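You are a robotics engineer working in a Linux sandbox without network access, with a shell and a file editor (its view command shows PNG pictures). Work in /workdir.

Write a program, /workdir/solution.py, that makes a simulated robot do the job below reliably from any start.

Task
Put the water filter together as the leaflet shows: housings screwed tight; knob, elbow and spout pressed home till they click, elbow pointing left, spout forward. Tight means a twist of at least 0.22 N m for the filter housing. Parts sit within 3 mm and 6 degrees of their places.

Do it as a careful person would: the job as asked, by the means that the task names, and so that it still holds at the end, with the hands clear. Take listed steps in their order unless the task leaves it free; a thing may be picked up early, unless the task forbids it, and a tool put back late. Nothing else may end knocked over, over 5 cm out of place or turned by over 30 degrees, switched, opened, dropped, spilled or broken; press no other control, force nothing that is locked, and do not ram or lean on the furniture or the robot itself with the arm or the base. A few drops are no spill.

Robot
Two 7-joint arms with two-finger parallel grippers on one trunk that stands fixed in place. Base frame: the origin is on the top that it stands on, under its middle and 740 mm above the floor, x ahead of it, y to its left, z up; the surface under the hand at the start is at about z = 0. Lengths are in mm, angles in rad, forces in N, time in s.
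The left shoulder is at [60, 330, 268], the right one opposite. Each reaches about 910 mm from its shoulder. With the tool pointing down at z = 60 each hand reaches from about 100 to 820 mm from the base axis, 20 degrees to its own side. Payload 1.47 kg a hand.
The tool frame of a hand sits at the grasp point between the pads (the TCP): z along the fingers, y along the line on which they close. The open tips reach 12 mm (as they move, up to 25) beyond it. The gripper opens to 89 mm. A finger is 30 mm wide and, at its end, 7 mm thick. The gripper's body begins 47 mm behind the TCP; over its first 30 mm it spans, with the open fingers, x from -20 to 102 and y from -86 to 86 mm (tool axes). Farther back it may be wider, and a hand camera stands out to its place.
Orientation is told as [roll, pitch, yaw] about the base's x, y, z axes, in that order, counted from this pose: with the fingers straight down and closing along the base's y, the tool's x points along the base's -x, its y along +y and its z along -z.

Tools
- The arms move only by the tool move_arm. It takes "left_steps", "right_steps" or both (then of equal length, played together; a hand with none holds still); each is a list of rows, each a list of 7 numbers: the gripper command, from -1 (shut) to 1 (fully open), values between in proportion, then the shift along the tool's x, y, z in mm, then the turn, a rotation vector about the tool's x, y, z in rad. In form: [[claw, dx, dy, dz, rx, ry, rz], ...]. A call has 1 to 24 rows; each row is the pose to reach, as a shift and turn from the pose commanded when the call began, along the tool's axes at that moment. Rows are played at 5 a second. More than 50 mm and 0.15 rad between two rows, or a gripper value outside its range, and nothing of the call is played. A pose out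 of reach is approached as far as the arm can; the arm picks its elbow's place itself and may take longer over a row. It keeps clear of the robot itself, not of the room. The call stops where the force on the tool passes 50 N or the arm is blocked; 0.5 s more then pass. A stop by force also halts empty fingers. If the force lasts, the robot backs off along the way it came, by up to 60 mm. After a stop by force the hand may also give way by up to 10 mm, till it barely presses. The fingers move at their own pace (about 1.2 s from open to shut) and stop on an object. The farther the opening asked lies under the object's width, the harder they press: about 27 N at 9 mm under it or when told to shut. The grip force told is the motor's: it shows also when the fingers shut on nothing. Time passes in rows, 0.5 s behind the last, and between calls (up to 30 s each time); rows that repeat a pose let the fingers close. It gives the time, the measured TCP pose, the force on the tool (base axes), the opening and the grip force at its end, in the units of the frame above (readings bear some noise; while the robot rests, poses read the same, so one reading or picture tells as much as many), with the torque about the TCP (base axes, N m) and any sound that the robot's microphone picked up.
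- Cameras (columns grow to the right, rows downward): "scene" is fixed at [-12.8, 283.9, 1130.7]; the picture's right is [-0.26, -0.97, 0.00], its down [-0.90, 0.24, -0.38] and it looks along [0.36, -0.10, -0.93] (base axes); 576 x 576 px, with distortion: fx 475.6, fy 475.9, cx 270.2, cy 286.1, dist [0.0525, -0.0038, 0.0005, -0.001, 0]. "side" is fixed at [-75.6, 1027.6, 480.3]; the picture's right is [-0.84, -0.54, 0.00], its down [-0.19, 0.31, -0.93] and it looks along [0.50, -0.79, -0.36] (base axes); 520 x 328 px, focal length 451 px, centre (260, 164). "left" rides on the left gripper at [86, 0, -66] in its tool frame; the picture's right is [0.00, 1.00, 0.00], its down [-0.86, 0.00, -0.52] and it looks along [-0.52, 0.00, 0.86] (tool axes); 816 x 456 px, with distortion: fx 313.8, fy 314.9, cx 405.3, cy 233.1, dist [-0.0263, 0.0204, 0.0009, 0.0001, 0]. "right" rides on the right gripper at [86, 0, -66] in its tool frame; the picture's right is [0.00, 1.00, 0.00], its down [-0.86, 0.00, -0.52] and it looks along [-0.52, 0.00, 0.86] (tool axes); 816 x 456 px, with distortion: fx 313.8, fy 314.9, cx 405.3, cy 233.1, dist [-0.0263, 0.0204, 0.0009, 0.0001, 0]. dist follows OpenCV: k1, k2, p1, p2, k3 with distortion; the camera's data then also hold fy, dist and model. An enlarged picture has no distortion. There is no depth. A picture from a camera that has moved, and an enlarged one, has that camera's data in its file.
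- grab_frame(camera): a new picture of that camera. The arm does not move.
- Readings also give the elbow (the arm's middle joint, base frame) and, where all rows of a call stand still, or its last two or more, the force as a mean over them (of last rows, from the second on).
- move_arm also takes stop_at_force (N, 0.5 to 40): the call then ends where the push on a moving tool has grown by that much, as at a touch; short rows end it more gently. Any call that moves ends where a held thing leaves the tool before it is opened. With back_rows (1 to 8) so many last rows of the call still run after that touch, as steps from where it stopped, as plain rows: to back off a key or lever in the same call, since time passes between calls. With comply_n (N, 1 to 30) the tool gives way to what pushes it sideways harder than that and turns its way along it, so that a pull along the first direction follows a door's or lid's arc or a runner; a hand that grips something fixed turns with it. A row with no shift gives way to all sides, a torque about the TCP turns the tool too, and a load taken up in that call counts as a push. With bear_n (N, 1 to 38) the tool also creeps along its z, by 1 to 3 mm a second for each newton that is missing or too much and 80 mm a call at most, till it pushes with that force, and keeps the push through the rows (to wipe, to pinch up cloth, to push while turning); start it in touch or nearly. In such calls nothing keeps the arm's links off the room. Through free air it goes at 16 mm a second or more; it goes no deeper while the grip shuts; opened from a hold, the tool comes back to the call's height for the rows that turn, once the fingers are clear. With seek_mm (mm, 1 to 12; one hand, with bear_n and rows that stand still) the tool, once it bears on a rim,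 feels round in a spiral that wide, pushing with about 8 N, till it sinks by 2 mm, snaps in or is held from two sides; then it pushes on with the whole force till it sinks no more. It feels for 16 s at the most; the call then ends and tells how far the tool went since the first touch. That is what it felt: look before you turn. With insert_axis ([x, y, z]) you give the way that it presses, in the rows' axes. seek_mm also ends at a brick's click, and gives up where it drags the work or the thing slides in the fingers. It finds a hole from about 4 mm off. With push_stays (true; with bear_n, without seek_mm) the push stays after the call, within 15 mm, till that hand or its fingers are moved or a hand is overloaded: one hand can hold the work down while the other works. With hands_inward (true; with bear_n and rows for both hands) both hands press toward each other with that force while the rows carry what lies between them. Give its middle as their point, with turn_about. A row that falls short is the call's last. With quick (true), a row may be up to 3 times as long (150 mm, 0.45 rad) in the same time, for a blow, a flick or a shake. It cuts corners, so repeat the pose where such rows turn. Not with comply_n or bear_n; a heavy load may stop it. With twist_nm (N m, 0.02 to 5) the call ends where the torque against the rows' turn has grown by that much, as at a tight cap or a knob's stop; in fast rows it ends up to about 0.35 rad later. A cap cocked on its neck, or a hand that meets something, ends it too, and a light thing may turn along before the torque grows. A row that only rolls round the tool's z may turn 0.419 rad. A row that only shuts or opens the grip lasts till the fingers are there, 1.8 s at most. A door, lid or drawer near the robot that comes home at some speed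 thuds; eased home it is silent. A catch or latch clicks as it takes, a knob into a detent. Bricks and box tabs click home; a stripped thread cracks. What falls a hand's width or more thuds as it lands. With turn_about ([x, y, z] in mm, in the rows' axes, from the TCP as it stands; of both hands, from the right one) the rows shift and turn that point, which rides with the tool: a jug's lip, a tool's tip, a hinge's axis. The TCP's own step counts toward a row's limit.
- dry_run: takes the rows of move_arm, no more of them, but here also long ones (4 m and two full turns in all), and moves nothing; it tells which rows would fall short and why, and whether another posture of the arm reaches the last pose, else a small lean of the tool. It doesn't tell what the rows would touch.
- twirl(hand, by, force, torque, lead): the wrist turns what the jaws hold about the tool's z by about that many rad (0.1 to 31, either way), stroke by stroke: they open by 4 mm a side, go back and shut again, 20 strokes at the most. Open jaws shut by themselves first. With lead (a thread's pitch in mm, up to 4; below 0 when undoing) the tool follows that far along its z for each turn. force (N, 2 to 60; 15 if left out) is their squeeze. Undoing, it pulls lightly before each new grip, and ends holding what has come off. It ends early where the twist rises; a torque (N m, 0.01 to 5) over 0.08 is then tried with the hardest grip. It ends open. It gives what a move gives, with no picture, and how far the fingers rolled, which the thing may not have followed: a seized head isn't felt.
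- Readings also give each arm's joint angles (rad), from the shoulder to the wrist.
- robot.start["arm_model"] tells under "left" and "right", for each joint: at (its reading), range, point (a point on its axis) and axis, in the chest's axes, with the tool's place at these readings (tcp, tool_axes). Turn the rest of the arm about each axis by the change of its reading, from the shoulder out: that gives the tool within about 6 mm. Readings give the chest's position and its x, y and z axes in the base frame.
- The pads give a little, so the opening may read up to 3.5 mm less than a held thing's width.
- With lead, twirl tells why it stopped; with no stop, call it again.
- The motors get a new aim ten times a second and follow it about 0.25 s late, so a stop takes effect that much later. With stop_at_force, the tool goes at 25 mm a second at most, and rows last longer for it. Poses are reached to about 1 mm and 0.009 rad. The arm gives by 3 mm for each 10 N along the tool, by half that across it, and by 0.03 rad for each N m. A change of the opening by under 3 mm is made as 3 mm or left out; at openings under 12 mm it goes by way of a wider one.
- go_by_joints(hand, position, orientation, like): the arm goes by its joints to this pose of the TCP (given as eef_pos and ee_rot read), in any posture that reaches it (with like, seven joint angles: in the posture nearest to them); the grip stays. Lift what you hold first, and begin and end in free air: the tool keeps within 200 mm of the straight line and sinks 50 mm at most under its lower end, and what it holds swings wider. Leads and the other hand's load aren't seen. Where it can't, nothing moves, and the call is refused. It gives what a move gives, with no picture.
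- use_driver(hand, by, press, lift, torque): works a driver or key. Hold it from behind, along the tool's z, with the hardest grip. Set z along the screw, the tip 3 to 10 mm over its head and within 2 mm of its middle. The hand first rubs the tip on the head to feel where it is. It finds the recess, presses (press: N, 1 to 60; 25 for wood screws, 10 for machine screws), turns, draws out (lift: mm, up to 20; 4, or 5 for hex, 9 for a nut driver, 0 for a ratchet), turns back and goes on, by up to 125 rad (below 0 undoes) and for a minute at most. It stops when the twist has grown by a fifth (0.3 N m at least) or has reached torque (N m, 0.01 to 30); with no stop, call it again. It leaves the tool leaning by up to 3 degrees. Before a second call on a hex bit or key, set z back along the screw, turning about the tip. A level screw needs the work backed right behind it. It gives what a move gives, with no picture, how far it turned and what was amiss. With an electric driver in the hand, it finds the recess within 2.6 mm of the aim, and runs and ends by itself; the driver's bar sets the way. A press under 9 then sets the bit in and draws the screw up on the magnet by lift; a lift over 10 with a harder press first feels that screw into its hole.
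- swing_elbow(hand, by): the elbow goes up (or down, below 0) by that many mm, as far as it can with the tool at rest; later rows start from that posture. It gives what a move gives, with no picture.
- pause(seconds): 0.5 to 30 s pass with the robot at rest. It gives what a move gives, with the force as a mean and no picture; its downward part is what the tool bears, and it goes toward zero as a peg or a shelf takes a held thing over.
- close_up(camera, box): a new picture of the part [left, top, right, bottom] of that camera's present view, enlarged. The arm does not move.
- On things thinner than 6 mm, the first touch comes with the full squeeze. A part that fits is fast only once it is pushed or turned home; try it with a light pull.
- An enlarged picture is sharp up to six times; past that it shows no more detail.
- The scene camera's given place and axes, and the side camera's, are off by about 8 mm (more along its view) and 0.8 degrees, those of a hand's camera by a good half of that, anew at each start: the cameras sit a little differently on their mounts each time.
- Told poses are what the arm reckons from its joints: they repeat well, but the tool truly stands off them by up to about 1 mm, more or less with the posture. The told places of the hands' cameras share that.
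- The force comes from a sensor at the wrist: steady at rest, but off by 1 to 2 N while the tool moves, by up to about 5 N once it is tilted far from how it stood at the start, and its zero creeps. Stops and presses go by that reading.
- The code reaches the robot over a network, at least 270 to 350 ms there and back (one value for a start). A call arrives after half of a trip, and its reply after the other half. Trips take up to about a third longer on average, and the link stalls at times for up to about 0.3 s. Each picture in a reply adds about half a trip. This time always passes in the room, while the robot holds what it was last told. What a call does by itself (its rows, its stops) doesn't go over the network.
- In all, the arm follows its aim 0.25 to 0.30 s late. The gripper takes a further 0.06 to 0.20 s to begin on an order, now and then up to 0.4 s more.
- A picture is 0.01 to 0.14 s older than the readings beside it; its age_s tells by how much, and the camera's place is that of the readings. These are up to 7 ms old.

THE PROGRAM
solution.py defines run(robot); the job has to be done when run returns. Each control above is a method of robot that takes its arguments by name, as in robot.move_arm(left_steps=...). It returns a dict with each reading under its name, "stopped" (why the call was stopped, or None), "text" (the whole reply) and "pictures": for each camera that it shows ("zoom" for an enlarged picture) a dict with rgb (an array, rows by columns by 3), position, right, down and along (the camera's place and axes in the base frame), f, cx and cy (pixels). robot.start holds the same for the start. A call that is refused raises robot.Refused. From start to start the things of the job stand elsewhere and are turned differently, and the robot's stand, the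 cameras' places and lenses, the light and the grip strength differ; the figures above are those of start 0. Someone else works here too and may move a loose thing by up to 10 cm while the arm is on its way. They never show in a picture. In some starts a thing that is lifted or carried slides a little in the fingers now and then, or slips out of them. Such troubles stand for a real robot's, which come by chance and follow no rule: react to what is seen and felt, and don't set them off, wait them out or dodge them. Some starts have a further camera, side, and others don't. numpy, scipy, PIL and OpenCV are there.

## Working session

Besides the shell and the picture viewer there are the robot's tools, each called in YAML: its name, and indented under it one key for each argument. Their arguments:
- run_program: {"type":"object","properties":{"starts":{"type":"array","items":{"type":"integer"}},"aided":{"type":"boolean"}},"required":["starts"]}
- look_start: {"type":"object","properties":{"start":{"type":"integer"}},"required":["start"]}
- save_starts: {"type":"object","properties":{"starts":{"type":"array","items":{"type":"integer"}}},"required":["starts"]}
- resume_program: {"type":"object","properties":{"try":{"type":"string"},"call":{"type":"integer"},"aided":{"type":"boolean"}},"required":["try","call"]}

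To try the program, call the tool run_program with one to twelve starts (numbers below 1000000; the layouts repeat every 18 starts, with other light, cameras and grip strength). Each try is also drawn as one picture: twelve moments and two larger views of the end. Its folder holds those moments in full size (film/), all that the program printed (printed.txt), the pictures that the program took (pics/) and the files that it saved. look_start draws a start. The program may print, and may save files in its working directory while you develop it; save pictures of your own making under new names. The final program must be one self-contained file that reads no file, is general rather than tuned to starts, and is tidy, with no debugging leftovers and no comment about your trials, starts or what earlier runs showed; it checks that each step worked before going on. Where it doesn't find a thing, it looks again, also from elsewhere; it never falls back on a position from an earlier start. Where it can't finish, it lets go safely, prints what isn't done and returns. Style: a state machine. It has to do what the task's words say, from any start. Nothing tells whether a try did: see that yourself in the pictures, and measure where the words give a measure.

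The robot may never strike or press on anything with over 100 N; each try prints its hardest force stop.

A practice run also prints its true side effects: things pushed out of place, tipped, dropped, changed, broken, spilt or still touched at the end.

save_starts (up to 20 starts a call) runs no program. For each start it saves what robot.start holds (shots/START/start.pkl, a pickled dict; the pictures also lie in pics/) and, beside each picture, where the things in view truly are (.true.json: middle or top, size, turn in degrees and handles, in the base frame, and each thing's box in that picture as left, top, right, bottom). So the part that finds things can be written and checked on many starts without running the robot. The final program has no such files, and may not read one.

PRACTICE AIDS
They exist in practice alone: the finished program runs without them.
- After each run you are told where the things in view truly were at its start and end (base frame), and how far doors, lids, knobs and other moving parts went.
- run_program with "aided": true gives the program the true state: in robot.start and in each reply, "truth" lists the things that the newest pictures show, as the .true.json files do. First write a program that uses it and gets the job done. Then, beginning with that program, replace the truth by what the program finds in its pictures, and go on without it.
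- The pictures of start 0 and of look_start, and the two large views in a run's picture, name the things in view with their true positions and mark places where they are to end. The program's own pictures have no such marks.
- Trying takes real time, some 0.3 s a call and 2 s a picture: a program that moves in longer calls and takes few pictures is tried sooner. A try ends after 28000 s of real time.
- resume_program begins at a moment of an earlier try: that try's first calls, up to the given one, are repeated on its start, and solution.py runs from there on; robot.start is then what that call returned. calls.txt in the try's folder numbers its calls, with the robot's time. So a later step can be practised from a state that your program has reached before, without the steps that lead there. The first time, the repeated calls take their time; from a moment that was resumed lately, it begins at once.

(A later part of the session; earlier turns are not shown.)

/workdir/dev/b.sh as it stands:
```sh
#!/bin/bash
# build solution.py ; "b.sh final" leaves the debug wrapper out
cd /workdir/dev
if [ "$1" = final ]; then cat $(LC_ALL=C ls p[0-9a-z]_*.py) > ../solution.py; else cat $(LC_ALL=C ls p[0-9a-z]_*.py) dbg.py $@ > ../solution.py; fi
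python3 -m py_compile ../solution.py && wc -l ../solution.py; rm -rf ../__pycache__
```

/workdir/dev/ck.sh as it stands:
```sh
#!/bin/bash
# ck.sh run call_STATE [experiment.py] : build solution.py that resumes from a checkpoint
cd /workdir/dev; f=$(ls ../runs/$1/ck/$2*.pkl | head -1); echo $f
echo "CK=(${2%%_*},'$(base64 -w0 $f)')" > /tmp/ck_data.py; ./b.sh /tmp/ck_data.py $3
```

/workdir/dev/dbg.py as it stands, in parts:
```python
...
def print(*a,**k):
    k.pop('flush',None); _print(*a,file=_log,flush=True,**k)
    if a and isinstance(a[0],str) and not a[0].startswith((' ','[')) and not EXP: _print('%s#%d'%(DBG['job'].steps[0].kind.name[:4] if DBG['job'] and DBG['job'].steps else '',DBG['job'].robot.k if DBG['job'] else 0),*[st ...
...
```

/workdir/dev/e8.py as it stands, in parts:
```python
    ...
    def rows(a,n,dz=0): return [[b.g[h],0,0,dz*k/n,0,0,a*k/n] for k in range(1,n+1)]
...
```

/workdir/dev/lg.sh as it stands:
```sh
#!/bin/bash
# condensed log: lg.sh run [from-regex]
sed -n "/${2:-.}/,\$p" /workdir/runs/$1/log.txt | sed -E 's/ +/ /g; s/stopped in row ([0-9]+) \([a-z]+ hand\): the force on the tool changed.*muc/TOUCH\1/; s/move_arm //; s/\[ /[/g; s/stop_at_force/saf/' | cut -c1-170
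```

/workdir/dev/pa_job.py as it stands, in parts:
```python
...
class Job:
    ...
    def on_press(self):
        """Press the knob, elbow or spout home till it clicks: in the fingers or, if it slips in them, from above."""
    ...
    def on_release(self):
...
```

run_program:
  starts: [180,185,188,189,196,197,181,184,190,192,194,186]
  aided: true

```text
start 180: the program ran to its end; ended at 2309 s after 1109 calls; force stops 0; side effects: none; picture: runs/029_start180/film.png
truly, at the start (base frame, mm): water filter base middle [492.0, 80.0, 31.0], turned 93.0 degrees; rubber seal middle [234.0, 473.0, 15.0], turned 0.0 degrees; sediment cartridge middle [434.0, 364.0, 47.0], turned 0.0 degrees; rubber seal middle [334.0, 473.0, 15.0], turned 0.0 degrees; carbon cartridge middle [269.0, 348.0, 47.0], turned -118.0 degrees; rubber seal middle [434.0, 474.0, 15.0], turned 0.0 degrees; mineral cartridge middle [334.0, 364.0, 47.0], turned 0.0 degrees; filter housing middle [265.0, -288.0, 32.0], turned -20.0 degrees; filter housing middle [354.0, -187.0, 57.0], turned -1.0 degrees; filter housing middle [454.0, -189.0, 57.0], turned -1.0 degrees; filter spout middle [451.0, -315.0, 88.0], turned -2.0 degrees; inlet elbow middle [351.0, -290.0, 28.0], turned 89.0 degrees; flow knob middle [89.0, -187.0, 9.0], turned 145.0 degrees; cartridge tray middle [334.0, 419.0, 6.0], turned -90.0 degrees; water filter leaflet middle [630.0, 507.0, 133.0], turned -88.0 degrees; housing tray middle [353.0, -242.0, 10.0], turned -91.0 degrees
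truly, at the end (base frame, mm): water filter base middle [488.0, 79.0, 31.0], turned 93.0 degrees; rubber seal middle [471.0, 163.0, 34.0], turned 58.0 degrees; sediment cartridge middle [479.0, -7.0, 89.0], turned -27.0 degrees; rubber seal middle [479.0, -6.0, 34.0], turned 72.0 degrees; carbon cartridge middle [474.0, 78.0, 89.0], turned -11.0 degrees; rubber seal middle [474.0, 79.0, 34.0], turned -76.0 degrees; mineral cartridge middle [470.0, 163.0, 89.0], turned 108.0 degrees; filter housing middle [470.0, 163.0, 89.0], turned 109.0 degrees; filter housing middle [474.0, 78.0, 89.0], turned 21.0 degrees; filter housing middle [479.0, -7.0, 89.0], turned -85.0 degrees; filter spout middle [495.0, 226.0, 117.0], turned 94.0 degrees; inlet elbow middle [483.0, -77.0, 56.0], turned 94.0 degrees; flow knob middle [533.0, 123.0, 45.0], turned -143.0 degrees; housing tray middle [352.0, -242.0, 10.0], turned -91.0 degrees; checked napkin middle [133.0, -566.0, 16.0], its own corners [[76.0, -566.0, 25.0], [139.0, -657.0, 3.0], [138.0, -587.0, 46.0], [69.0, -458.0, 3.0]], 20% lying open
knob#122 release: the right arm falls short
knob#154 inspect: the knob is not where it was
knob#189 choose: there is no room to take the knob
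knob#218 choose: there is no room to take the knob
knob#244 choose: there is no room to take the knob
knob#274 inspect: the knob is not where it was
knob#305 inspect: the knob is not where it was
knob#327 inspect: the knob is not where it was
spou#920 release: the right arm falls short
spou#943 inspect: the spout is not where it was
spou#968 inspect: the spout is not where it was
spou#991 inspect: the spout is not where it was
spou#1014 inspect: the spout is not where it was
spou#1037 inspect: the spout is not where it was
spou#1061 choose: there is no room to take the spout
spou#1085 choose: there is no room to take the spout
spou#1109 WATCHDOG

start 185: the program ran to its end; ended at 2248 s after 1075 calls; force stops 0; side effects: none; picture: runs/029_start185/film.png
truly, at the start (base frame, mm): water filter base middle [486.0, -234.0, 31.0], turned -24.0 degrees; rubber seal middle [262.0, 97.0, 15.0], turned -3.0 degrees; sediment cartridge middle [457.0, -23.0, 47.0], turned -3.0 degrees; rubber seal middle [362.0, 92.0, 15.0], turned -3.0 degrees; carbon cartridge middle [300.0, -7.0, 47.0], turned -92.0 degrees; rubber seal middle [462.0, 87.0, 15.0], turned -3.0 degrees; mineral cartridge middle [357.0, -18.0, 47.0], turned -3.0 degrees; filter housing middle [95.0, -482.0, 28.0], turned -112.0 degrees; filter housing middle [340.0, -525.0, 57.0], turned 0.0 degrees; filter housing middle [440.0, -525.0, 57.0], turned 0.0 degrees; filter spout middle [440.0, -651.0, 88.0], turned 0.0 degrees; inlet elbow middle [340.0, -628.0, 28.0], turned 90.0 degrees; flow knob middle [242.0, -539.0, 13.0], turned -141.0 degrees; water filter leaflet middle [640.0, 145.0, 133.0], turned -90.0 degrees; cartridge tray middle [359.0, 37.0, 6.0], turned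 -93.0 degrees; checked napkin middle [130.0, -919.0, 17.0], its own corners [[77.0, -916.0, 25.0], [139.0, -1007.0, 3.0], [106.0, -961.0, 32.0], [70.0, -808.0, 3.0]], 19% lying open
truly, at the end (base frame, mm): water filter base middle [488.0, -236.0, 31.0], turned -24.0 degrees; rubber seal middle [494.0, -222.0, 35.0], turned 99.0 degrees; sediment cartridge middle [416.0, -188.0, 89.0], turned -146.0 degrees; rubber seal middle [571.0, -257.0, 35.0], turned -28.0 degrees; carbon cartridge middle [494.0, -222.0, 89.0], turned 109.0 degrees; rubber seal middle [415.0, -189.0, 35.0], turned 97.0 degrees; mineral cartridge middle [571.0, -257.0, 89.0], turned 33.0 degrees; filter housing middle [571.0, -257.0, 89.0], turned -74.0 degrees; filter housing middle [493.0, -223.0, 89.0], turned -151.0 degrees; filter housing middle [415.0, -189.0, 89.0], turned 148.0 degrees; filter spout middle [615.0, -307.0, 117.0], turned -27.0 degrees; inlet elbow middle [351.0, -160.0, 56.0], turned -23.0 degrees; flow knob middle [507.0, -296.0, 45.0], turned -60.0 degrees; checked napkin middle [132.0, -920.0, 16.0], its own corners [[77.0, -916.0, 25.0], [139.0, -1007.0, 3.0], [107.0, -964.0, 34.0], [66.0, -810.0, 4.0]], 19% lying open
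hous#442 carry: stopped (right hand): the held thing left the tool; the commanded pose is now the m
hous#444 recover: the right arm falls short
hous#572 screw: the housing does not get tight
spou#824 tap: the spout does not meet the rim
spou#850 release: the right arm falls short
spou#872 inspect: the spout is not where it was
spou#892 inspect: the spout is not where it was
spou#911 inspect: the spout is not where it was
spou#930 choose: there is no room to take the spout
spou#949 inspect: the spout is not where it was
spou#969 inspect: the spout is not where it was
spou#989 inspect: the spout is not where it was
spou#1010 choose: there is no room to take the spout
spou#1031 inspect: the spout is not where it was
spou#1053 inspect: the spout is not where it was
spou#1074 choose: there is no room to take the spout
spou#1074 Not done: spout

start 188: the program ran to its end; ended at 1345 s after 760 calls; force stops 0; side effects: none; picture: runs/029_start188/film.png
truly, at the start (base frame, mm): water filter base middle [497.0, -94.0, 31.0], turned 159.0 degrees; rubber seal middle [238.0, 329.0, 15.0], turned 8.0 degrees; sediment cartridge middle [452.0, 250.0, 47.0], turned 8.0 degrees; rubber seal middle [337.0, 344.0, 15.0], turned 8.0 degrees; carbon cartridge middle [244.0, 259.0, 47.0], turned 36.0 degrees; rubber seal middle [436.0, 358.0, 15.0], turned 8.0 degrees; mineral cartridge middle [353.0, 235.0, 47.0], turned 8.0 degrees; filter housing middle [243.0, -288.0, 57.0], turned -70.0 degrees; filter housing middle [354.0, -346.0, 57.0], turned -13.0 degrees; filter housing middle [452.0, -368.0, 57.0], turned -13.0 degrees; filter spout middle [424.0, -491.0, 88.0], turned -13.0 degrees; inlet elbow middle [332.0, -447.0, 28.0], turned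 77.0 degrees; flow knob middle [200.0, -395.0, 13.0], turned -107.0 degrees; housing tray middle [342.0, -400.0, 10.0], turned -103.0 degrees; cartridge tray middle [345.0, 290.0, 6.0], turned -82.0 degrees; water filter leaflet middle [643.0, 334.0, 133.0], turned -90.0 degrees
truly, at the end (base frame, mm): water filter base middle [496.0, -91.0, 31.0], turned 159.0 degrees; rubber seal middle [412.0, -73.0, 34.0], turned 145.0 degrees; sediment cartridge middle [570.0, -135.0, 89.0], turned -73.0 degrees; rubber seal middle [491.0, -103.0, 35.0], turned 126.0 degrees; carbon cartridge middle [491.0, -104.0, 89.0], turned 126.0 degrees; rubber seal middle [569.0, -135.0, 34.0], turned -48.0 degrees; mineral cartridge middle [412.0, -73.0, 89.0], turned -149.0 degrees; filter housing middle [412.0, -72.0, 89.0], turned 63.0 degrees; filter housing middle [491.0, -104.0, 89.0], turned -149.0 degrees; filter housing middle [570.0, -135.0, 89.0], turned 30.0 degrees; filter spout middle [365.0, -24.0, 117.0], turned 158.0 degrees; inlet elbow middle [636.0, -160.0, 56.0], turned 159.0 degrees; flow knob middle [474.0, -31.0, 45.0], turned -21.0 degrees; checked napkin middle [130.0, -719.0, 17.0], its own corners [[77.0, -716.0, 25.0], [139.0, -807.0, 3.0], [106.0, -761.0, 32.0], [70.0, -608.0, 3.0]], 19% lying open
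hous#444 approach: the housing is not where it was
elbo#678 release: the right arm falls short

start 189: the program ran to its end; ended at 2309 s after 1121 calls; force stops 0; side effects: none; picture: runs/029_start189/film.png
truly, at the start (base frame, mm): water filter base middle [501.0, -9.0, 31.0], turned -161.0 degrees; rubber seal middle [250.0, 452.0, 15.0], turned -8.0 degrees; sediment cartridge middle [433.0, 316.0, 47.0], turned -8.0 degrees; rubber seal middle [349.0, 438.0, 15.0], turned -8.0 degrees; carbon cartridge middle [275.0, 337.0, 47.0], turned -13.0 degrees; rubber seal middle [448.0, 425.0, 15.0], turned -8.0 degrees; mineral cartridge middle [334.0, 330.0, 47.0], turned -8.0 degrees; filter housing middle [221.0, -226.0, 57.0], turned 3.0 degrees; filter housing middle [321.0, -222.0, 57.0], turned 3.0 degrees; filter housing middle [421.0, -217.0, 57.0], turned 3.0 degrees; filter spout middle [427.0, -343.0, 88.0], turned 3.0 degrees; inlet elbow middle [326.0, -325.0, 28.0], turned 93.0 degrees; flow knob middle [280.0, -325.0, 13.0], turned -7.0 degrees; cartridge tray middle [341.0, 384.0, 6.0], turned -98.0 degrees; water filter leaflet middle [640.0, 445.0, 133.0], turned -90.0 degrees; housing tray middle [324.0, -277.0, 10.0], turned -87.0 degrees
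truly, at the end (base frame, mm): water filter base middle [493.0, -3.0, 31.0], turned -163.0 degrees; rubber seal middle [416.0, -41.0, 34.0], turned 149.0 degrees; sediment cartridge middle [578.0, 9.0, 89.0], turned 59.0 degrees; rubber seal middle [578.0, 9.0, 34.0], turned 14.0 degrees; carbon cartridge middle [498.0, -16.0, 89.0], turned 124.0 degrees; rubber seal middle [497.0, -16.0, 34.0], turned 13.0 degrees; mineral cartridge middle [417.0, -42.0, 89.0], turned -133.0 degrees; filter housing middle [416.0, -41.0, 89.0], turned 132.0 degrees; filter housing middle [497.0, -16.0, 89.0], turned -157.0 degrees; filter housing middle [579.0, 9.0, 89.0], turned 86.0 degrees; filter spout middle [427.0, -343.0, 88.0], turned 3.0 degrees; inlet elbow middle [646.0, 31.0, 56.0], turned -162.0 degrees; flow knob middle [439.0, 30.0, 45.0], turned 86.0 degrees; housing tray middle [324.0, -277.0, 10.0], turned -87.0 degrees
hous#546 screw: the housing does not get tight
hous#548 recover: the right arm falls short
elbo#821 release: the right arm falls short
elbo#847 inspect: the elbow is not where it was
elbo#874 inspect: the elbow is not where it was
elbo#900 inspect: the elbow is not where it was
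elbo#925 inspect: the elbow is not where it was
elbo#947 choose: there is no room to take the elbow
elbo#973 inspect: the elbow is not where it was
elbo#1008 inspect: the elbow is not where it was
elbo#1043 inspect: the elbow is not where it was
elbo#1068 choose: there is no room to take the elbow
elbo#1093 choose: there is no room to take the elbow
elbo#1117 WATCHDOG

start 196: the program ran to its end; ended at 2313 s after 1140 calls; force stops 0; side effects: none; picture: runs/029_start196/film.png
truly, at the start (base frame, mm): water filter base middle [475.0, -44.0, 31.0], turned -173.0 degrees; rubber seal middle [242.0, 410.0, 15.0], turned 4.0 degrees; sediment cartridge middle [449.0, 315.0, 47.0], turned 4.0 degrees; rubber seal middle [342.0, 417.0, 15.0], turned 4.0 degrees; carbon cartridge middle [292.0, 352.0, 47.0], turned 100.0 degrees; rubber seal middle [441.0, 424.0, 15.0], turned 4.0 degrees; mineral cartridge middle [350.0, 308.0, 47.0], turned 4.0 degrees; filter housing middle [276.0, -257.0, 32.0], turned -10.0 degrees; filter housing middle [340.0, -225.0, 57.0], turned 0.0 degrees; filter housing middle [440.0, -225.0, 57.0], turned 0.0 degrees; filter spout middle [440.0, -351.0, 88.0], turned 0.0 degrees; inlet elbow middle [340.0, -328.0, 28.0], turned 90.0 degrees; flow knob middle [152.0, -256.0, 9.0], turned 34.0 degrees; cartridge tray middle [346.0, 362.0, 6.0], turned -86.0 degrees; housing tray middle [340.0, -280.0, 10.0], turned -90.0 degrees; water filter leaflet middle [644.0, 467.0, 133.0], turned -90.0 degrees
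truly, at the end (base frame, mm): water filter base middle [471.0, -38.0, 31.0], turned -174.0 degrees; rubber seal middle [389.0, -60.0, 34.0], turned 101.0 degrees; sediment cartridge middle [557.0, -42.0, 89.0], turned 54.0 degrees; rubber seal middle [472.0, -51.0, 35.0], turned 156.0 degrees; carbon cartridge middle [473.0, -52.0, 89.0], turned -93.0 degrees; rubber seal middle [556.0, -42.0, 35.0], turned -116.0 degrees; mineral cartridge middle [388.0, -60.0, 89.0], turned 81.0 degrees; filter housing middle [388.0, -61.0, 89.0], turned 76.0 degrees; filter housing middle [472.0, -52.0, 89.0], turned 77.0 degrees; filter housing middle [557.0, -43.0, 89.0], turned 73.0 degrees; filter spout middle [440.0, -351.0, 88.0], turned 0.0 degrees; inlet elbow middle [627.0, -36.0, 56.0], turned -178.0 degrees; flow knob middle [424.0, 5.0, 45.0], turned 40.0 degrees; housing tray middle [340.0, -280.0, 10.0], turned -90.0 degrees
hous#468 verify: the housing is not home
hous#504 approach: the housing is not where it was
elbo#808 release: the right arm falls short
elbo#835 inspect: the elbow is not where it was
elbo#864 choose: there is no room to take the elbow
elbo#895 inspect: the elbow is not where it was
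elbo#925 inspect: the elbow is not where it was
elbo#955 inspect: the elbow is not where it was
elbo#985 inspect: the elbow is not where it was
elbo#1013 inspect: the elbow is not where it was
elbo#1040 inspect: the elbow is not where it was
elbo#1066 inspect: the elbow is not where it was
elbo#1094 inspect: the elbow is not where it was
elbo#1119 inspect: the elbow is not where it was
elbo#1136 WATCHDOG

start 197: the program ran to its end; ended at 1564 s after 831 calls; force stops 0; side effects: none; picture: runs/029_start197/film.png
truly, at the start (base frame, mm): water filter base middle [507.0, -19.0, 31.0], turned -165.0 degrees; rubber seal middle [241.0, 417.0, 15.0], turned 7.0 degrees; sediment cartridge middle [452.0, 332.0, 47.0], turned 7.0 degrees; rubber seal middle [340.0, 429.0, 15.0], turned 7.0 degrees; carbon cartridge middle [265.0, 286.0, 47.0], turned 19.0 degrees; rubber seal middle [439.0, 441.0, 15.0], turned 7.0 degrees; mineral cartridge middle [353.0, 320.0, 47.0], turned 7.0 degrees; filter housing middle [256.0, -223.0, 32.0], turned -102.0 degrees; filter housing middle [339.0, -229.0, 57.0], turned 2.0 degrees; filter housing middle [439.0, -227.0, 57.0], turned 2.0 degrees; filter spout middle [442.0, -353.0, 88.0], turned 1.0 degrees; inlet elbow middle [342.0, -333.0, 28.0], turned 92.0 degrees; flow knob middle [210.0, -286.0, 13.0], turned -166.0 degrees; cartridge tray middle [347.0, 374.0, 6.0], turned -83.0 degrees; water filter leaflet middle [642.0, 445.0, 133.0], turned -90.0 degrees; housing tray middle [341.0, -284.0, 10.0], turned -88.0 degrees
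truly, at the end (base frame, mm): water filter base middle [507.0, -13.0, 31.0], turned -167.0 degrees; rubber seal middle [428.0, -46.0, 35.0], turned -180.0 degrees; sediment cartridge middle [593.0, -8.0, 89.0], turned 94.0 degrees; rubber seal middle [593.0, -8.0, 35.0], turned 176.0 degrees; carbon cartridge middle [511.0, -27.0, 89.0], turned 122.0 degrees; rubber seal middle [510.0, -27.0, 34.0], turned -16.0 degrees; mineral cartridge middle [428.0, -46.0, 89.0], turned 65.0 degrees; filter housing middle [427.0, -46.0, 89.0], turned -159.0 degrees; filter housing middle [510.0, -27.0, 89.0], turned -10.0 degrees; filter housing middle [593.0, -8.0, 89.0], turned 65.0 degrees; filter spout middle [360.0, -33.0, 117.0], turned -166.0 degrees; inlet elbow middle [662.0, 8.0, 56.0], turned -167.0 degrees; flow knob middle [455.0, 23.0, 45.0], turned -9.0 degrees; checked napkin middle [130.0, -619.0, 17.0], its own corners [[77.0, -616.0, 25.0], [139.0, -707.0, 3.0], [106.0, -661.0, 32.0], [70.0, -508.0, 3.0]], 19% lying open
hous#533 screw: the housing does not get tight
hous#535 recover: the right arm falls short
elbo#773 verify: the elbow is not where it was

start 181: the program ran to its end; ended at 1413 s after 790 calls; force stops 0; side effects: none; picture: runs/029_start181/film.png
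truly, at the start (base frame, mm): water filter base middle [375.0, -284.0, 31.0], turned 24.0 degrees; rubber seal middle [140.0, 114.0, 15.0], turned -3.0 degrees; sediment cartridge middle [333.0, -8.0, 47.0], turned -3.0 degrees; rubber seal middle [240.0, 108.0, 15.0], turned -3.0 degrees; carbon cartridge middle [152.0, 46.0, 47.0], turned -108.0 degrees; rubber seal middle [340.0, 102.0, 15.0], turned -3.0 degrees; mineral cartridge middle [233.0, -2.0, 47.0], turned -3.0 degrees; filter housing middle [33.0, -543.0, 28.0], turned -103.0 degrees; filter housing middle [258.0, -577.0, 57.0], turned -6.0 degrees; filter housing middle [357.0, -587.0, 57.0], turned -6.0 degrees; filter spout middle [344.0, -712.0, 88.0], turned -6.0 degrees; inlet elbow middle [247.0, -679.0, 28.0], turned 84.0 degrees; flow knob middle [109.0, -617.0, 13.0], turned 92.0 degrees; water filter leaflet middle [530.0, 97.0, 133.0], turned -87.0 degrees; cartridge tray middle [237.0, 53.0, 6.0], turned -93.0 degrees; checked napkin middle [30.0, -919.0, 17.0], its own corners [[-23.0, -916.0, 25.0], [39.0, -1007.0, 3.0], [6.0, -961.0, 32.0], [-30.0, -808.0, 3.0]], 19% lying open
truly, at the end (base frame, mm): water filter base middle [371.0, -281.0, 31.0], turned 24.0 degrees; rubber seal middle [443.0, -234.0, 35.0], turned -40.0 degrees; sediment cartridge middle [288.0, -304.0, 89.0], turned 157.0 degrees; rubber seal middle [366.0, -269.0, 34.0], turned 80.0 degrees; carbon cartridge middle [366.0, -269.0, 89.0], turned -114.0 degrees; rubber seal middle [289.0, -304.0, 34.0], turned 161.0 degrees; mineral cartridge middle [442.0, -234.0, 89.0], turned 22.0 degrees; filter housing middle [443.0, -233.0, 89.0], turned 77.0 degrees; filter housing middle [365.0, -269.0, 89.0],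 turned 68.0 degrees; filter housing middle [288.0, -304.0, 89.0], turned 25.0 degrees; filter spout middle [510.0, -233.0, 117.0], turned 24.0 degrees; inlet elbow middle [223.0, -332.0, 56.0], turned 19.0 degrees; flow knob middle [429.0, -307.0, 45.0], turned -147.0 degrees; housing tray middle [252.0, -631.0, 10.0], turned -96.0 degrees; checked napkin middle [30.0, -919.0, 17.0], its own corners [[-23.0, -916.0, 25.0], [39.0, -1007.0, 3.0], [6.0, -961.0, 32.0], [-30.0, -808.0, 3.0]], 19% lying open
elbo#701 verify: the elbow is not home
elbo#735 verify: the elbow is not home

start 184: the program ran to its end; ended at 1756 s after 941 calls; force stops 0; side effects: none; picture: runs/029_start184/film.png
truly, at the start (base frame, mm): water filter base middle [431.0, -62.0, 31.0], turned -127.0 degrees; rubber seal middle [239.0, 312.0, 15.0], turned 10.0 degrees; sediment cartridge middle [455.0, 241.0, 47.0], turned 10.0 degrees; rubber seal middle [337.0, 331.0, 15.0], turned 10.0 degrees; carbon cartridge middle [269.0, 229.0, 47.0], turned -8.0 degrees; rubber seal middle [435.0, 349.0, 15.0], turned 10.0 degrees; mineral cartridge middle [357.0, 223.0, 47.0], turned 10.0 degrees; filter housing middle [232.0, -373.0, 32.0], turned -133.0 degrees; filter housing middle [340.0, -325.0, 57.0], turned 0.0 degrees; filter housing middle [440.0, -325.0, 57.0], turned 0.0 degrees; filter spout middle [440.0, -451.0, 88.0], turned 0.0 degrees; inlet elbow middle [340.0, -428.0, 28.0], turned 90.0 degrees; flow knob middle [213.0, -432.0, 13.0], turned -166.0 degrees; housing tray middle [340.0, -380.0, 10.0], turned -90.0 degrees; cartridge tray middle [347.0, 277.0, 6.0], turned -80.0 degrees; water filter leaflet middle [640.0, 345.0, 133.0], turned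 -90.0 degrees
truly, at the end (base frame, mm): water filter base middle [423.0, -60.0, 31.0], turned -129.0 degrees; rubber seal middle [381.0, -134.0, 35.0], turned -171.0 degrees; sediment cartridge middle [487.0, -2.0, 89.0], turned 3.0 degrees; rubber seal middle [434.0, -68.0, 34.0], turned 84.0 degrees; carbon cartridge middle [434.0, -68.0, 89.0], turned 60.0 degrees; rubber seal middle [486.0, -1.0, 35.0], turned -58.0 degrees; mineral cartridge middle [381.0, -135.0, 89.0], turned -148.0 degrees; filter housing middle [381.0, -135.0, 89.0], turned -147.0 degrees; filter housing middle [434.0, -68.0, 89.0], turned 57.0 degrees; filter housing middle [487.0, -2.0, 89.0], turned 152.0 degrees; filter spout middle [319.0, -166.0, 117.0], turned -127.0 degrees; inlet elbow middle [531.0, 53.0, 56.0], turned -128.0 degrees; flow knob middle [359.0, -63.0, 45.0], turned 78.0 degrees; checked napkin middle [130.0, -719.0, 17.0], its own corners [[77.0, -716.0, 25.0], [139.0, -807.0, 3.0], [106.0, -761.0, 32.0], [70.0, -608.0, 3.0]], 19% lying open
knob#85 choose: there is no room to take the knob
hous#400 carry: stopped (right hand): the held thing left the tool; the commanded pose is now the m
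hous#421 inspect: the housing is not where it was
hous#609 screw: the housing does not get tight
hous#611 recover: the right arm falls short

start 190: the program ran to its end; ended at 1916 s after 1098 calls; force stops 0; side effects: none; picture: runs/029_start190/film.png
truly, at the start (base frame, mm): water filter base middle [338.0, -270.0, 31.0], turned 38.0 degrees; rubber seal middle [163.0, 107.0, 15.0], turned -5.0 degrees; sediment cartridge middle [352.0, -20.0, 47.0], turned -5.0 degrees; rubber seal middle [262.0, 98.0, 15.0], turned -5.0 degrees; carbon cartridge middle [174.0, 24.0, 47.0], turned 14.0 degrees; rubber seal middle [362.0, 89.0, 15.0], turned -5.0 degrees; mineral cartridge middle [252.0, -11.0, 47.0], turned -5.0 degrees; filter housing middle [165.0, -510.0, 32.0], turned -107.0 degrees; filter housing middle [254.0, -527.0, 57.0], turned -4.0 degrees; filter housing middle [354.0, -533.0, 57.0], turned -4.0 degrees; filter spout middle [345.0, -659.0, 88.0], turned -4.0 degrees; inlet elbow middle [247.0, -630.0, 28.0], turned 86.0 degrees; flow knob middle [50.0, -615.0, 9.0], turned 60.0 degrees; water filter leaflet middle [543.0, 159.0, 133.0], turned -90.0 degrees; cartridge tray middle [257.0, 44.0, 6.0], turned -95.0 degrees; checked napkin middle [30.0, -919.0, 17.0], its own corners [[-23.0, -916.0, 25.0], [39.0, -1007.0, 3.0], [6.0, -961.0, 32.0], [-30.0, -808.0, 3.0]], 19% lying open
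truly, at the end (base frame, mm): water filter base middle [337.0, -271.0, 31.0], turned 38.0 degrees; rubber seal middle [395.0, -208.0, 34.0], turned 10.0 degrees; sediment cartridge middle [262.0, -312.0, 89.0], turned 33.0 degrees; rubber seal middle [329.0, -260.0, 35.0], turned 39.0 degrees; carbon cartridge middle [328.0, -260.0, 89.0], turned 68.0 degrees; rubber seal middle [261.0, -313.0, 34.0], turned 161.0 degrees; mineral cartridge middle [395.0, -208.0, 89.0], turned -26.0 degrees; filter housing middle [395.0, -208.0, 89.0], turned 93.0 degrees; filter housing middle [261.0, -313.0, 89.0], turned 37.0 degrees; filter housing middle [328.0, -260.0, 89.0], turned 12.0 degrees; filter spout middle [345.0, -659.0, 88.0], turned -4.0 degrees; inlet elbow middle [205.0, -355.0, 56.0], turned 30.0 degrees; flow knob middle [399.0, -282.0, 45.0], turned 30.0 degrees; housing tray middle [250.0, -581.0, 10.0], turned -94.0 degrees; checked napkin middle [30.0, -919.0, 17.0], its own corners [[-23.0, -916.0, 25.0], [39.0, -1007.0, 3.0], [6.0, -961.0, 32.0], [-30.0, -808.0, 3.0]], 19% lying open
elbo#708 verify: the elbow is not home
elbo#744 verify: the elbow is not home
elbo#779 verify: the elbow is not home
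elbo#814 verify: the elbow is not home
elbo#849 verify: the elbow is not home
elbo#885 verify: the elbow is not home
elbo#920 verify: the elbow is not home
elbo#955 verify: the elbow is not home
elbo#991 verify: the elbow is not home
elbo#1026 verify: the elbow is not home
elbo#1062 verify: the elbow is not home
elbo#1097 verify: the elbow is not home
elbo#1097 Not done: elbow, spout

start 192: the program ran to its end; ended at 1574 s after 845 calls; force stops 0; side effects: none; picture: runs/029_start192/film.png
truly, at the start (base frame, mm): water filter base middle [475.0, 9.0, 31.0], turned 27.0 degrees; rubber seal middle [236.0, 399.0, 15.0], turned 3.0 degrees; sediment cartridge middle [441.0, 300.0, 47.0], turned 3.0 degrees; rubber seal middle [336.0, 404.0, 15.0], turned 3.0 degrees; carbon cartridge middle [205.0, 257.0, 47.0], turned -25.0 degrees; rubber seal middle [436.0, 409.0, 15.0], turned 3.0 degrees; mineral cartridge middle [341.0, 295.0, 47.0], turned 3.0 degrees; filter housing middle [257.0, -303.0, 32.0], turned -25.0 degrees; filter housing middle [362.0, -240.0, 57.0], turned -9.0 degrees; filter housing middle [460.0, -256.0, 57.0], turned -9.0 degrees; filter spout middle [440.0, -381.0, 88.0], turned -9.0 degrees; inlet elbow middle [345.0, -342.0, 28.0], turned 81.0 degrees; flow knob middle [129.0, -220.0, 9.0], turned 137.0 degrees; cartridge tray middle [338.0, 350.0, 6.0], turned -87.0 degrees; housing tray middle [353.0, -295.0, 10.0], turned -99.0 degrees; water filter leaflet middle [632.0, 469.0, 133.0], turned -92.0 degrees
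truly, at the end (base frame, mm): water filter base middle [478.0, 11.0, 31.0], turned 27.0 degrees; rubber seal middle [548.0, 61.0, 34.0], turned 37.0 degrees; sediment cartridge middle [397.0, -15.0, 89.0], turned 14.0 degrees; rubber seal middle [472.0, 24.0, 34.0], turned 39.0 degrees; carbon cartridge middle [472.0, 23.0, 89.0], turned 166.0 degrees; rubber seal middle [396.0, -14.0, 35.0], turned 12.0 degrees; mineral cartridge middle [548.0, 62.0, 89.0], turned 135.0 degrees; filter housing middle [548.0, 62.0, 89.0], turned -126.0 degrees; filter housing middle [472.0, 24.0, 89.0], turned 129.0 degrees; filter housing middle [396.0, -15.0, 89.0], turned 115.0 degrees; filter spout middle [616.0, 65.0, 117.0], turned 28.0 degrees; inlet elbow middle [333.0, -46.0, 56.0], turned 27.0 degrees; flow knob middle [537.0, -12.0, 45.0], turned 16.0 degrees; checked napkin middle [130.0, -619.0, 17.0], its own corners [[77.0, -616.0, 25.0], [139.0, -707.0, 3.0], [106.0, -661.0, 32.0], [70.0, -508.0, 3.0]], 19% lying open
spou#780 tap: the spout does not meet the rim
spou#805 release: the right arm falls short
spou#828 inspect: the spout is not where it was

start 194: the program ran to its end; ended at 1413 s after 777 calls; force stops 0; side effects: none; picture: runs/029_start194/film.png
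truly, at the start (base frame, mm): water filter base middle [528.0, 23.0, 31.0], turned -157.0 degrees; rubber seal middle [241.0, 401.0, 15.0], turned -5.0 degrees; sediment cartridge middle [431.0, 275.0, 47.0], turned -5.0 degrees; rubber seal middle [340.0, 393.0, 15.0], turned -5.0 degrees; carbon cartridge middle [234.0, 321.0, 47.0], turned -28.0 degrees; rubber seal middle [440.0, 385.0, 15.0], turned -5.0 degrees; mineral cartridge middle [332.0, 283.0, 47.0], turned -5.0 degrees; filter housing middle [220.0, -189.0, 57.0], turned -141.0 degrees; filter housing middle [346.0, -230.0, 57.0], turned -6.0 degrees; filter housing middle [445.0, -240.0, 57.0], turned -6.0 degrees; filter spout middle [432.0, -365.0, 88.0], turned -6.0 degrees; inlet elbow middle [335.0, -333.0, 28.0], turned 84.0 degrees; flow knob middle [196.0, -285.0, 13.0], turned -79.0 degrees; cartridge tray middle [336.0, 338.0, 6.0], turned -95.0 degrees; housing tray middle [340.0, -285.0, 10.0], turned -96.0 degrees; water filter leaflet middle [636.0, 464.0, 133.0], turned -89.0 degrees
truly, at the end (base frame, mm): water filter base middle [512.0, 27.0, 31.0], turned -157.0 degrees; rubber seal middle [439.0, -19.0, 35.0], turned 153.0 degrees; sediment cartridge middle [596.0, 48.0, 89.0], turned 108.0 degrees; rubber seal middle [518.0, 15.0, 35.0], turned -154.0 degrees; carbon cartridge middle [518.0, 14.0, 89.0], turned 162.0 degrees; rubber seal middle [595.0, 48.0, 35.0], turned 8.0 degrees; mineral cartridge middle [440.0, -19.0, 89.0], turned -176.0 degrees; filter housing middle [440.0, -19.0, 89.0], turned 8.0 degrees; filter housing middle [518.0, 15.0, 89.0], turned -109.0 degrees; filter housing middle [596.0, 48.0, 89.0], turned -81.0 degrees; filter spout middle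 [371.0, -18.0, 117.0], turned -157.0 degrees; inlet elbow middle [660.0, 76.0, 56.0], turned -157.0 degrees; flow knob middle [454.0, 54.0, 45.0], turned 171.0 degrees; checked napkin middle [130.0, -619.0, 17.0], its own corners [[77.0, -616.0, 25.0], [139.0, -707.0, 3.0], [106.0, -661.0, 32.0], [70.0, -508.0, 3.0]], 19% lying open

start 186: the program ran to its end; ended at 2219 s after 1026 calls; force stops 0; side effects: none; picture: runs/029_start186/film.png
truly, at the start (base frame, mm): water filter base middle [553.0, -279.0, 31.0], turned -173.0 degrees; rubber seal middle [255.0, 109.0, 15.0], turned -3.0 degrees; sediment cartridge middle [448.0, -13.0, 47.0], turned -3.0 degrees; rubber seal middle [355.0, 103.0, 15.0], turned -3.0 degrees; carbon cartridge middle [221.0, 19.0, 47.0], turned 93.0 degrees; rubber seal middle [454.0, 97.0, 15.0], turned -3.0 degrees; mineral cartridge middle [348.0, -7.0, 47.0], turned -3.0 degrees; filter housing middle [112.0, -550.0, 28.0], turned -110.0 degrees; filter housing middle [359.0, -493.0, 57.0], turned -3.0 degrees; filter housing middle [459.0, -498.0, 57.0], turned -3.0 degrees; filter spout middle [452.0, -624.0, 88.0], turned -3.0 degrees; inlet elbow middle [354.0, -597.0, 28.0], turned 87.0 degrees; flow knob middle [295.0, -555.0, 13.0], turned 47.0 degrees; cartridge tray middle [351.0, 48.0, 6.0], turned -93.0 degrees; housing tray middle [356.0, -548.0, 10.0], turned -93.0 degrees; water filter leaflet middle [638.0, 137.0, 133.0], turned -92.0 degrees
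truly, at the end (base frame, mm): water filter base middle [518.0, -278.0, 31.0], turned -174.0 degrees; rubber seal middle [255.0, 109.0, 15.0], turned -3.0 degrees; sediment cartridge middle [448.0, -13.0, 47.0], turned -3.0 degrees; rubber seal middle [355.0, 103.0, 15.0], turned -3.0 degrees; carbon cartridge middle [221.0, 19.0, 47.0], turned 93.0 degrees; rubber seal middle [454.0, 97.0, 15.0], turned -3.0 degrees; mineral cartridge middle [348.0, -7.0, 47.0], turned -3.0 degrees; filter housing middle [112.0, -550.0, 28.0], turned -110.0 degrees; filter housing middle [359.0, -493.0, 57.0], turned -3.0 degrees; filter housing middle [459.0, -498.0, 57.0], turned -3.0 degrees; filter spout middle [452.0, -624.0, 88.0], turned -3.0 degrees; inlet elbow middle [354.0, -597.0, 28.0], turned 87.0 degrees; flow knob middle [470.0, -236.0, 45.0], turned -52.0 degrees; checked napkin middle [130.0, -919.0, 17.0], its own corners [[77.0, -916.0, 25.0], [139.0, -1007.0, 3.0], [106.0, -961.0, 32.0], [70.0, -808.0, 3.0]], 19% lying open
knob#5 calibrate: the left arm has no clear way
seal#143 inspect: the seal is not where it was
seal#217 survey: the left arm has no clear way
seal#290 survey: the left arm has no clear way
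seal#362 survey: the left arm has no clear way
seal#435 survey: the left arm has no clear way
seal#506 survey: the left arm has no clear way
seal#577 survey: the left arm has no clear way
seal#650 survey: the left arm has no clear way
seal#723 survey: the left arm has no clear way
seal#796 survey: the left arm has no clear way
seal#869 survey: the left arm has no clear way
seal#942 survey: the left arm has no clear way
seal#1013 survey: the left arm has no clear way
seal#1013 Not done: seal, seal, seal, sediment cartridge, carbon cartridge, mineral cartridge, housing, housin
seal#1017 park: the left arm has no clear way
```

```bash
cd /workdir/dev; ./lg.sh 029_start180 | sed -n '/GRIP right knob/,/^\[1[5-9][0-9] /p' | head -70; echo ======; ./lg.sh 029_start180 | sed -n '/GRIP right spout/,/^\[9[4-9][0-9] /p' | head -80
```

```text
[99 t198 cpu45] GRIP right knob
 #101 {'saf': 6} at [93.6 -177.8 30.6] op 38.7 F[-0.2 0. 0.3] T[0.03, -0.02, 0.0] 
[104 t206 cpu45] CARRY right knob
 to base [537.9 125.1 36. ] [0. -0. -41.9]
[105 t209 cpu46] ALIGN right knob
 fit 6 find_again m0.80 n350 moved [-1.9 0.2 0.3] [0.1 0.1 -0.1] -> [491.4 80.3 0.3] [0.1 -0.1 93. ]
 fit 7 measure_hold m0.44 n38 moved [0.8 -0.3 -0.9] [-0.1 -0. -0. ] -> [539.4 125. 110.5] [0.1 -0.3 -41.9]
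 fit 8 measure_hold m0.37 n31 moved [2.6 -1.2 -3.8] [8.1 9.1 0. ] -> [541.2 124. 107.6] [0. 12. -41.9]
 fit 9 measure_hold m0.50 n40 moved [3.8 -2.7 9.9] [6. 6.8 0. ] -> [542.5 122.6 107.4] [0.1 8.9 -41.9]
 #110 {'saf': 6} at [527.5 131.7 88.5] op 24.4 F[-0.2 0. 0.3] T[0.01, -0.02, 0.01] 
 fit 10 find_again m0.78 n340 moved [0.3 -0.7 0.4] [0. 0.1 0. ] -> [491.7 79.7 0.4] [0.1 -0. 93. ]
 fit 11 measure_hold m0.53 n43 moved [0.4 -0.3 -0.1] [-0.1 -0.3 -0. ] -> [536.1 124.6 68. ] [0.1 0.1 -41.9]
 #115 {'saf': 6} at [526.9 132. 80. ] op 24.4 F[-0.3 -0.1 0.4] T[0.04, -0.02, 0.02] 
[115 t221 cpu46] PRESS right knob
 #116 {'saf': 5} at [527.9 131.6 70.8] op 24.4 F[2.5 0.2 1.4] T[0.06, -0.07, 0.04] 
 #117 {'saf': 17} at [528.4 132.3 67.4] op 24.4 F[-4. -5.5 14.5] T[-0.19, 0.0, -0.08] 
 #119 {'saf': 24} at [528.5 132.1 66.1] op 24.4 F[-5.6 -7.6 20.9] T[-0.32, -0.03, -0.06] ['snap']
[120 t231 cpu46] RELEASE right knob
release: the right arm falls short
[122 t234 cpu46] RECOVER right knob
[123 t236 cpu46] SURVEY right knob
 survey 2 3 views
 found housing [246. -337.3 31.7] [-0.2 89.5 69.3] False T [265. -288. 32.] y-20.0 t90 d[-0.7 -0.1 0.2]
 found housing [352.7 -187.4 4.8] [-0.1 0.2 -0. ] True T [354. -187. 57.] y-1.0 t0 d[-1.1 -0.3 0.3]
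 found knob [-15.8 -331.3 -0.2] [0. 0. -0.] False T [537. 125. 45.] y-143.0 t0 d[-552.8 -456.3 -36.2]
 found elbow [350.7 -281.8 20.1] [0.2 -0.3 -92.1] True T [351. -290. 28.] y89.0 t0 d[-0.7 -0.4 0.1]
[140 t271 cpu51] MAKE_ROOM right knob
[140 t271 cpu53] INSPECT right knob
 closely 12 knob False [-15.8 -331.3 -0.2] [0. 0. -0.] -> [-15.8 -331.3 -0.2] [0. 0. -0.] true [537. 125. 45.] y-143.0 t0 d[-552.8 -456.3 -36.2]
inspect: the knob is not where it was
[154 t307 cpu55] RECOVER right knob
======
[890 t1748 cpu184] GRIP right spout
 #892 {'saf': 6} at [451.9 -282.9 137.6] op 23.5 F[-0.3 -0.1 0.7] T[0.03, -0.07, 0.02] 
[895 t1758 cpu184] CARRY right spout
 to base [465.8 224.4 48. ] [-0.1 -0. 3.2]
[897 t1763 cpu184] ALIGN right spout
 fit 107 find_again m0.62 n250 moved [-0.1 -0.1 0.6] [0.1 0. -0.2] -> [487.9 78.3 0.6] [0. -0.1 93. ]
 fit 108 measure_hold m0.67 n76 moved [0.9 0.6 -0.1] [0. -1.2 0.9] -> [466.5 224.6 222. ] [-0. -1.2 4. ]
[901 t1766 cpu185] TAP right spout
 #902 {'saf': 6} at [468.5 224.2 197.8] op 9.9 F[-0.4 0. 0.3] T[-0.02, -0.06, 0.01] tip [6.3 0.1 17.3]
 #903 {'saf': 3} at [469.2 224.5 179.3] op 9.9 F[-0.5 0.1 1.3] T[-0.02, -0.07, 0.0] stopped in row 17 (right hand): the force on the tool changed by as mu tip [7. 0.3 -1.
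 fit 109 measure_hold m0.60 n68 moved [-0.6 -0.5 -0. ] [-0.5 0.5 -0.5] -> [464.2 249.5 172.9] [0. 0.5 2.5]
 fit 110 sight_socket m0.54 n33 moved [-0.6 0.3 -0. ] [-0. -0. -0.] -> [465.7 224.6 0.9] [0. -0.1 93. ]
 fit 111 sight_socket m0.45 n36 moved [0.4 0.7 0. ] [0. 0. -0.] -> [463.7 249.7 67.6] [0. 0.5 2.5]
 #911 {'saf': 3} at [462.3 223.7 171.2] op 9.9 F[-0.4 0. 0.3] T[-0.02, -0.05, 0.01] tip [0.2 0.5 -8.1]
[911 t1783 cpu185] PRESS right spout
 #912 {'saf': 7} at [462.3 223.7 168.4] op 9.9 F[-0.3 0. 0.4] T[-0.04, -0.05, 0.0] tip [0.2 0.5 -10.9]
 fit 112 measure_hold m0.54 n63 moved [-0.4 -0.3 -0. ] [-0.1 0.3 0.1] -> [465.6 224.4 157. ] [0. 0.4 3.2]
 #915 {'saf': 17} at [462.4 224. 166.3] op 9.9 F[-1.6 -1.6 10.3] T[-0.25, 0.03, 0.0] tip [-0.2 0.3 -13. ]
 #917 {'saf': 24} at [460.9 224.3 164.6] op 9.9 F[-8.7 -7.7 19.3] T[-0.53, -0.16, 0.01] ['snap'] tip [-0.6 0.1 -14.6]
[918 t1794 cpu185] RELEASE right spout
release: the right arm falls short
[920 t1798 cpu185] RECOVER right spout
[921 t1799 cpu185] SURVEY right spout
 survey 10 3 views
 found spout [197.9 -273.1 13.2] [90.8 -2.7 178.8] False T [495. 226. 117.] y94.0 t0 d[-323.8 -430.7 -103.4]
[933 t1824 cpu197] MAKE_ROOM right spout
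[933 t1824 cpu197] INSPECT right spout
 closely 113 spout False [197.9 -273.1 13.2] [90.8 -2.7 178.8] -> [197.9 -273.1 13.2] [90.8 -2.7 178.8] true [495. 226. 117.] y94.0 t0 d[-323.8 -430.7 -103.4]
inspect: the spout is not where it was
[943 t1859 cpu200] RECOVER right spout
```

```bash
cd /workdir/runs/029_start180; ls | head -20; sed -n '115,125p' calls.txt | cut -c1-700; cd /workdir/dev; diff bak/p8_arm.py p8_arm.py
```

```text
calls.txt
ck
f003.jpg
f004.jpg
f005.jpg
f006.jpg
f007.jpg
f008.jpg
f009.jpg
f010.jpg
f011.jpg
f012.jpg
f013.jpg
f014.jpg
f015.jpg
f016.jpg
f017.jpg
f018.jpg
f019.jpg
f020.jpg
115 221.2 s move_arm
116 223.6 s move_arm
117 226.3 s move_arm
118 227.4 s move_arm
119 230.2 s move_arm
120 231.3 s move_arm
121 233.0 s move_arm
122 234.5 s move_arm
123 235.8 s move_arm
124 239.5 s go_by_joints
125 242.8 s go_by_joints
10a11,14
> class NoWay(Setback):
>     """An arm cannot get to a pose."""
> 
> 
80a85
>     BERTH = 60.0        # that the other arm has to give it
108c113
<         """The room that the arm takes up."""
---
>         """The room that the robot keeps free round the arm."""
110,112c115,118
<         links = [rod(self.LINK_RADIUS, start - 40 * unit(end - start), end + 40 * unit(end - start))
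<                  for start, end in zip(bones[0], bones[0, 1:])]
<         return links + moved(tool[0], HAND_BODY + finger_solids(self.opening))
---
>         links = [rod(self.LINK_RADIUS, start, end) for start, end in zip(bones[0], bones[0, 1:])]
>         hand = moved(tool[0], HAND_BODY + finger_solids(self.opening))
>         return [replace(solid, half=solid.half + self.BERTH)
>                 for solid in [post(self.LINK_RADIUS, 0, 270, *self.linkage.shoulder[:2]), *links, *hand]]
175c181
<             raise Setback(f"the {self.name} arm does not reach there")
---
>             raise NoWay(f"the {self.name} arm does not reach there")
183c189
<         raise Setback(f"the {self.name} arm has no clear way")
---
>         raise NoWay(f"the {self.name} arm has no clear way")
```

```bash
cd /workdir/dev; cat > x5.py <<'E'
def EXP(job):
    r=job.robot.r; f=r.move_arm
    class W:
        def __getattr__(s,n): return getattr(r,n)
        def move_arm(s,**k):
            rep=f(**k); rows=k.get('right_steps') or k.get('left_steps')
            print('CALL',len(rows),np.round(rows[-1],2),{a:b for a,b in k.items() if 'steps' not in a},'aim',job.arm.aim[:3,3]); print(re.sub(r'\s+',' ',rep['text'])[:900]); return rep
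    job.robot.r=W()
    print(job.on_press()); print(job.on_release())
E
./ck.sh 029_start180 115_PRESS x5.py; grep -n "falls short" -B6 ../runs/029_start{188,189,196,192}/log.txt | cut -c1-220
```

```text
../runs/029_start180/ck/115_PRESS.pkl
2274 ../solution.py
../runs/029_start188/log.txt-425-     #668 move_arm {'stop_at_force': 5} at [ 626.1 -156.7   98.2] op 18.0 F[0.  0.9 0. ] T[-0.13, 0.01, 0.0]   tip [-0.2 -0.2  0.9]
../runs/029_start188/log.txt-426-     #669 move_arm {'stop_at_force': 5} at [ 626.7 -156.8   86.2] op 18.0 F[0.2 0.7 0. ] T[-0.1, 0.04, 0.0]   tip [  0.4  -0.1 -11.1]
../runs/029_start188/log.txt-427-     fit 113 measure_hold m0.49 n39 moved [-0.7  1.2  0. ] [ 0.7  0.6 -0.6] -> [ 628.1 -156.    70.9] [  0.3   0.6 -21.6]
../runs/029_start188/log.txt-428-     #672 move_arm {'stop_at_force': 17} at [ 627.5 -156.6   83.4] op 18.0 F[-6.3 -1.5 13.3] T[-0.24, 0.37, -0.01]   tip [ -0.6   1.4 -13.9]
../runs/029_start188/log.txt-429-     #674 move_arm {'stop_at_force': 24} at [ 627.5 -157.    82.4] op 18.0 F[-8.2 -2.4 20.1] T[-0.29, 0.33, -0.01]  ['snap'] tip [ -0.1   1.2 -14.9]
../runs/029_start188/log.txt-430-[675 t1208 cpu90] RELEASE right elbow
../runs/029_start188/log.txt:431:release: the right arm falls short
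--
../runs/029_start189/log.txt-319-     #534 move_arm {'bear_n': 4, 'twist_nm': 0.1} at [504.5 -20.1 132.2] op 55.9 F[  5.4 -11.1   3.8] T[-0.07, -0.04, 0.0]  
../runs/029_start189/log.txt-320-     #538 move_arm {'bear_n': 4, 'twist_nm': 0.1} at [505.8 -20.7 132.1] op 55.2 F[  6.7 -10.8   4.7] T[-0.06, 0.0, 0.03]  
../runs/029_start189/log.txt-321-     #542 move_arm {'bear_n': 4, 'twist_nm': 0.1} at [505.  -19.7 132.6] op 55.2 F[ 8.5 -8.6  3. ] T[-0.13, 0.24, 0.01]  
../runs/029_start189/log.txt-322-     #546 move_arm {'bear_n': 4, 'twist_nm': 0.1} at [504.5 -19.3 132.7] op 55.9 F[  7.3 -12.2   4.9] T[-0.22, -0.08, -0.04]  
../runs/029_start189/log.txt-323-screw: the housing does not get tight
../runs/029_start189/log.txt-324-[546 t1034 cpu85] RECOVER right housing
../runs/029_start189/log.txt:325:recover: the right arm falls short
--
../runs/029_start189/log.txt-462-     #812 move_arm {'stop_at_force': 5} at [637.8  28.1  97. ] op 18.0 F[ 0.6 -0.3  0. ] T[0.04, 0.1, -0.02]   tip [-0.   0.4  0.5]
../runs/029_start189/log.txt-463-     #813 move_arm {'stop_at_force': 5} at [638.8  28.2  85.3] op 18.0 F[1.7 0.2 0.5] T[0.15, -0.25, -0.02]   tip [  1.1   0.2 -11.2]
../runs/029_start189/log.txt-464-     fit 107 measure_hold m0.59 n50 moved [1.5 0.5 0. ] [ 1.  -0.7 -0.7] -> [640.3  28.8  70.5] [ 1.  -0.9 16.7]
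../runs/029_start189/log.txt-465-     #816 move_arm {'stop_at_force': 17} at [639.1  28.6  82. ] op 18.0 F[-1.5 -2.1  9.4] T[-0.09, 0.19, -0.02]   tip [  3.6   1.  -14.5]
../runs/029_start189/log.txt-466-     #818 move_arm {'stop_at_force': 24} at [639.8  28.6  80.9] op 18.0 F[-4.5 -4.5 18.5] T[-0.19, 0.33, -0.04]  ['snap'] tip [  4.4   0.8 -15.6]
../runs/029_start189/log.txt-467-[819 t1570 cpu100] RELEASE right elbow
../runs/029_start189/log.txt:468:release: the right arm falls short
--
../runs/029_start196/log.txt-476-     fit 122 measure_hold m0.00 n0 moved [0.2 0.1 0.2] [ 0.  -0.3  0.1] -> [618.4 -34.8  67.3] [-0.  -0.2  6.3]
../runs/029_start196/log.txt-477-     #800 move_arm {'bear_n': 9, 'seek_mm': 4} at [617.2 -35.5  85.6] op 17.9 F[ 0.1 -1.4  0.9] T[0.21, 0.07, 0.0] stopped in row 2 (right hand): it sank and bears again, or is held fro  
../runs/029_start196/log.txt-478-     fit 123 measure_hold m0.53 n41 moved [-1.4  0.6 -0. ] [ 0.2 -0.1  0.1] -> [616.2 -34.7  70.3] [ 0.2 -0.4  6.3]
../runs/029_start196/log.txt-479-     #803 move_arm {'stop_at_force': 17} at [618.3 -35.2  85.3] op 17.9 F[-6.1 -5.1 14.8] T[0.06, 0.27, -0.01]   tip [ -0.8   0.9 -12. ]
../runs/029_start196/log.txt-480-     #805 move_arm {'stop_at_force': 24} at [618.2 -35.6  83.3] op 17.9 F[-10.2  -6.5  22.2] T[0.08, 0.21, -0.04]  ['snap'] tip [ -0.7   0.6 -14. ]
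../runs/029_start196/log.txt-481-[806 t1531 cpu119] RELEASE right elbow
../runs/029_start196/log.txt:482:release: the right arm falls short
--
../runs/029_start192/log.txt-481-[796 t1462 cpu126] PRESS right spout
../runs/029_start192/log.txt-482-     #797 move_arm {'stop_at_force': 7} at [602.5  88.3 167.6] op 10.0 F[-0.6  1.  -0.2] T[-0.14, -0.09, 0.03]   tip [ -0.6   0.2 -10.6]
../runs/029_start192/log.txt-483-     fit 121 measure_hold m0.60 n67 moved [-0.6  0.1 -0. ] [ 0.6  0.5 -1.2] -> [601.8  90.9 157. ] [  0.    1.  -64.2]
../runs/029_start192/log.txt-484-     #800 move_arm {'stop_at_force': 17} at [603.6  88.4 165.3] op 10.0 F[-2.7 -1.   9.9] T[-0.37, 0.27, 0.05]   tip [ -1.7   0.  -12.9]
../runs/029_start192/log.txt-485-     #802 move_arm {'stop_at_force': 24} at [603.   89.  164.1] op 10.0 F[-3.7 -0.2 17.8] T[-0.53, 0.43, 0.07]  ['snap'] tip [ -2.8   0.1 -14.1]
../runs/029_start192/log.txt-486-[803 t1472 cpu126] RELEASE right spout
../runs/029_start192/log.txt:487:release: the right arm falls short
```

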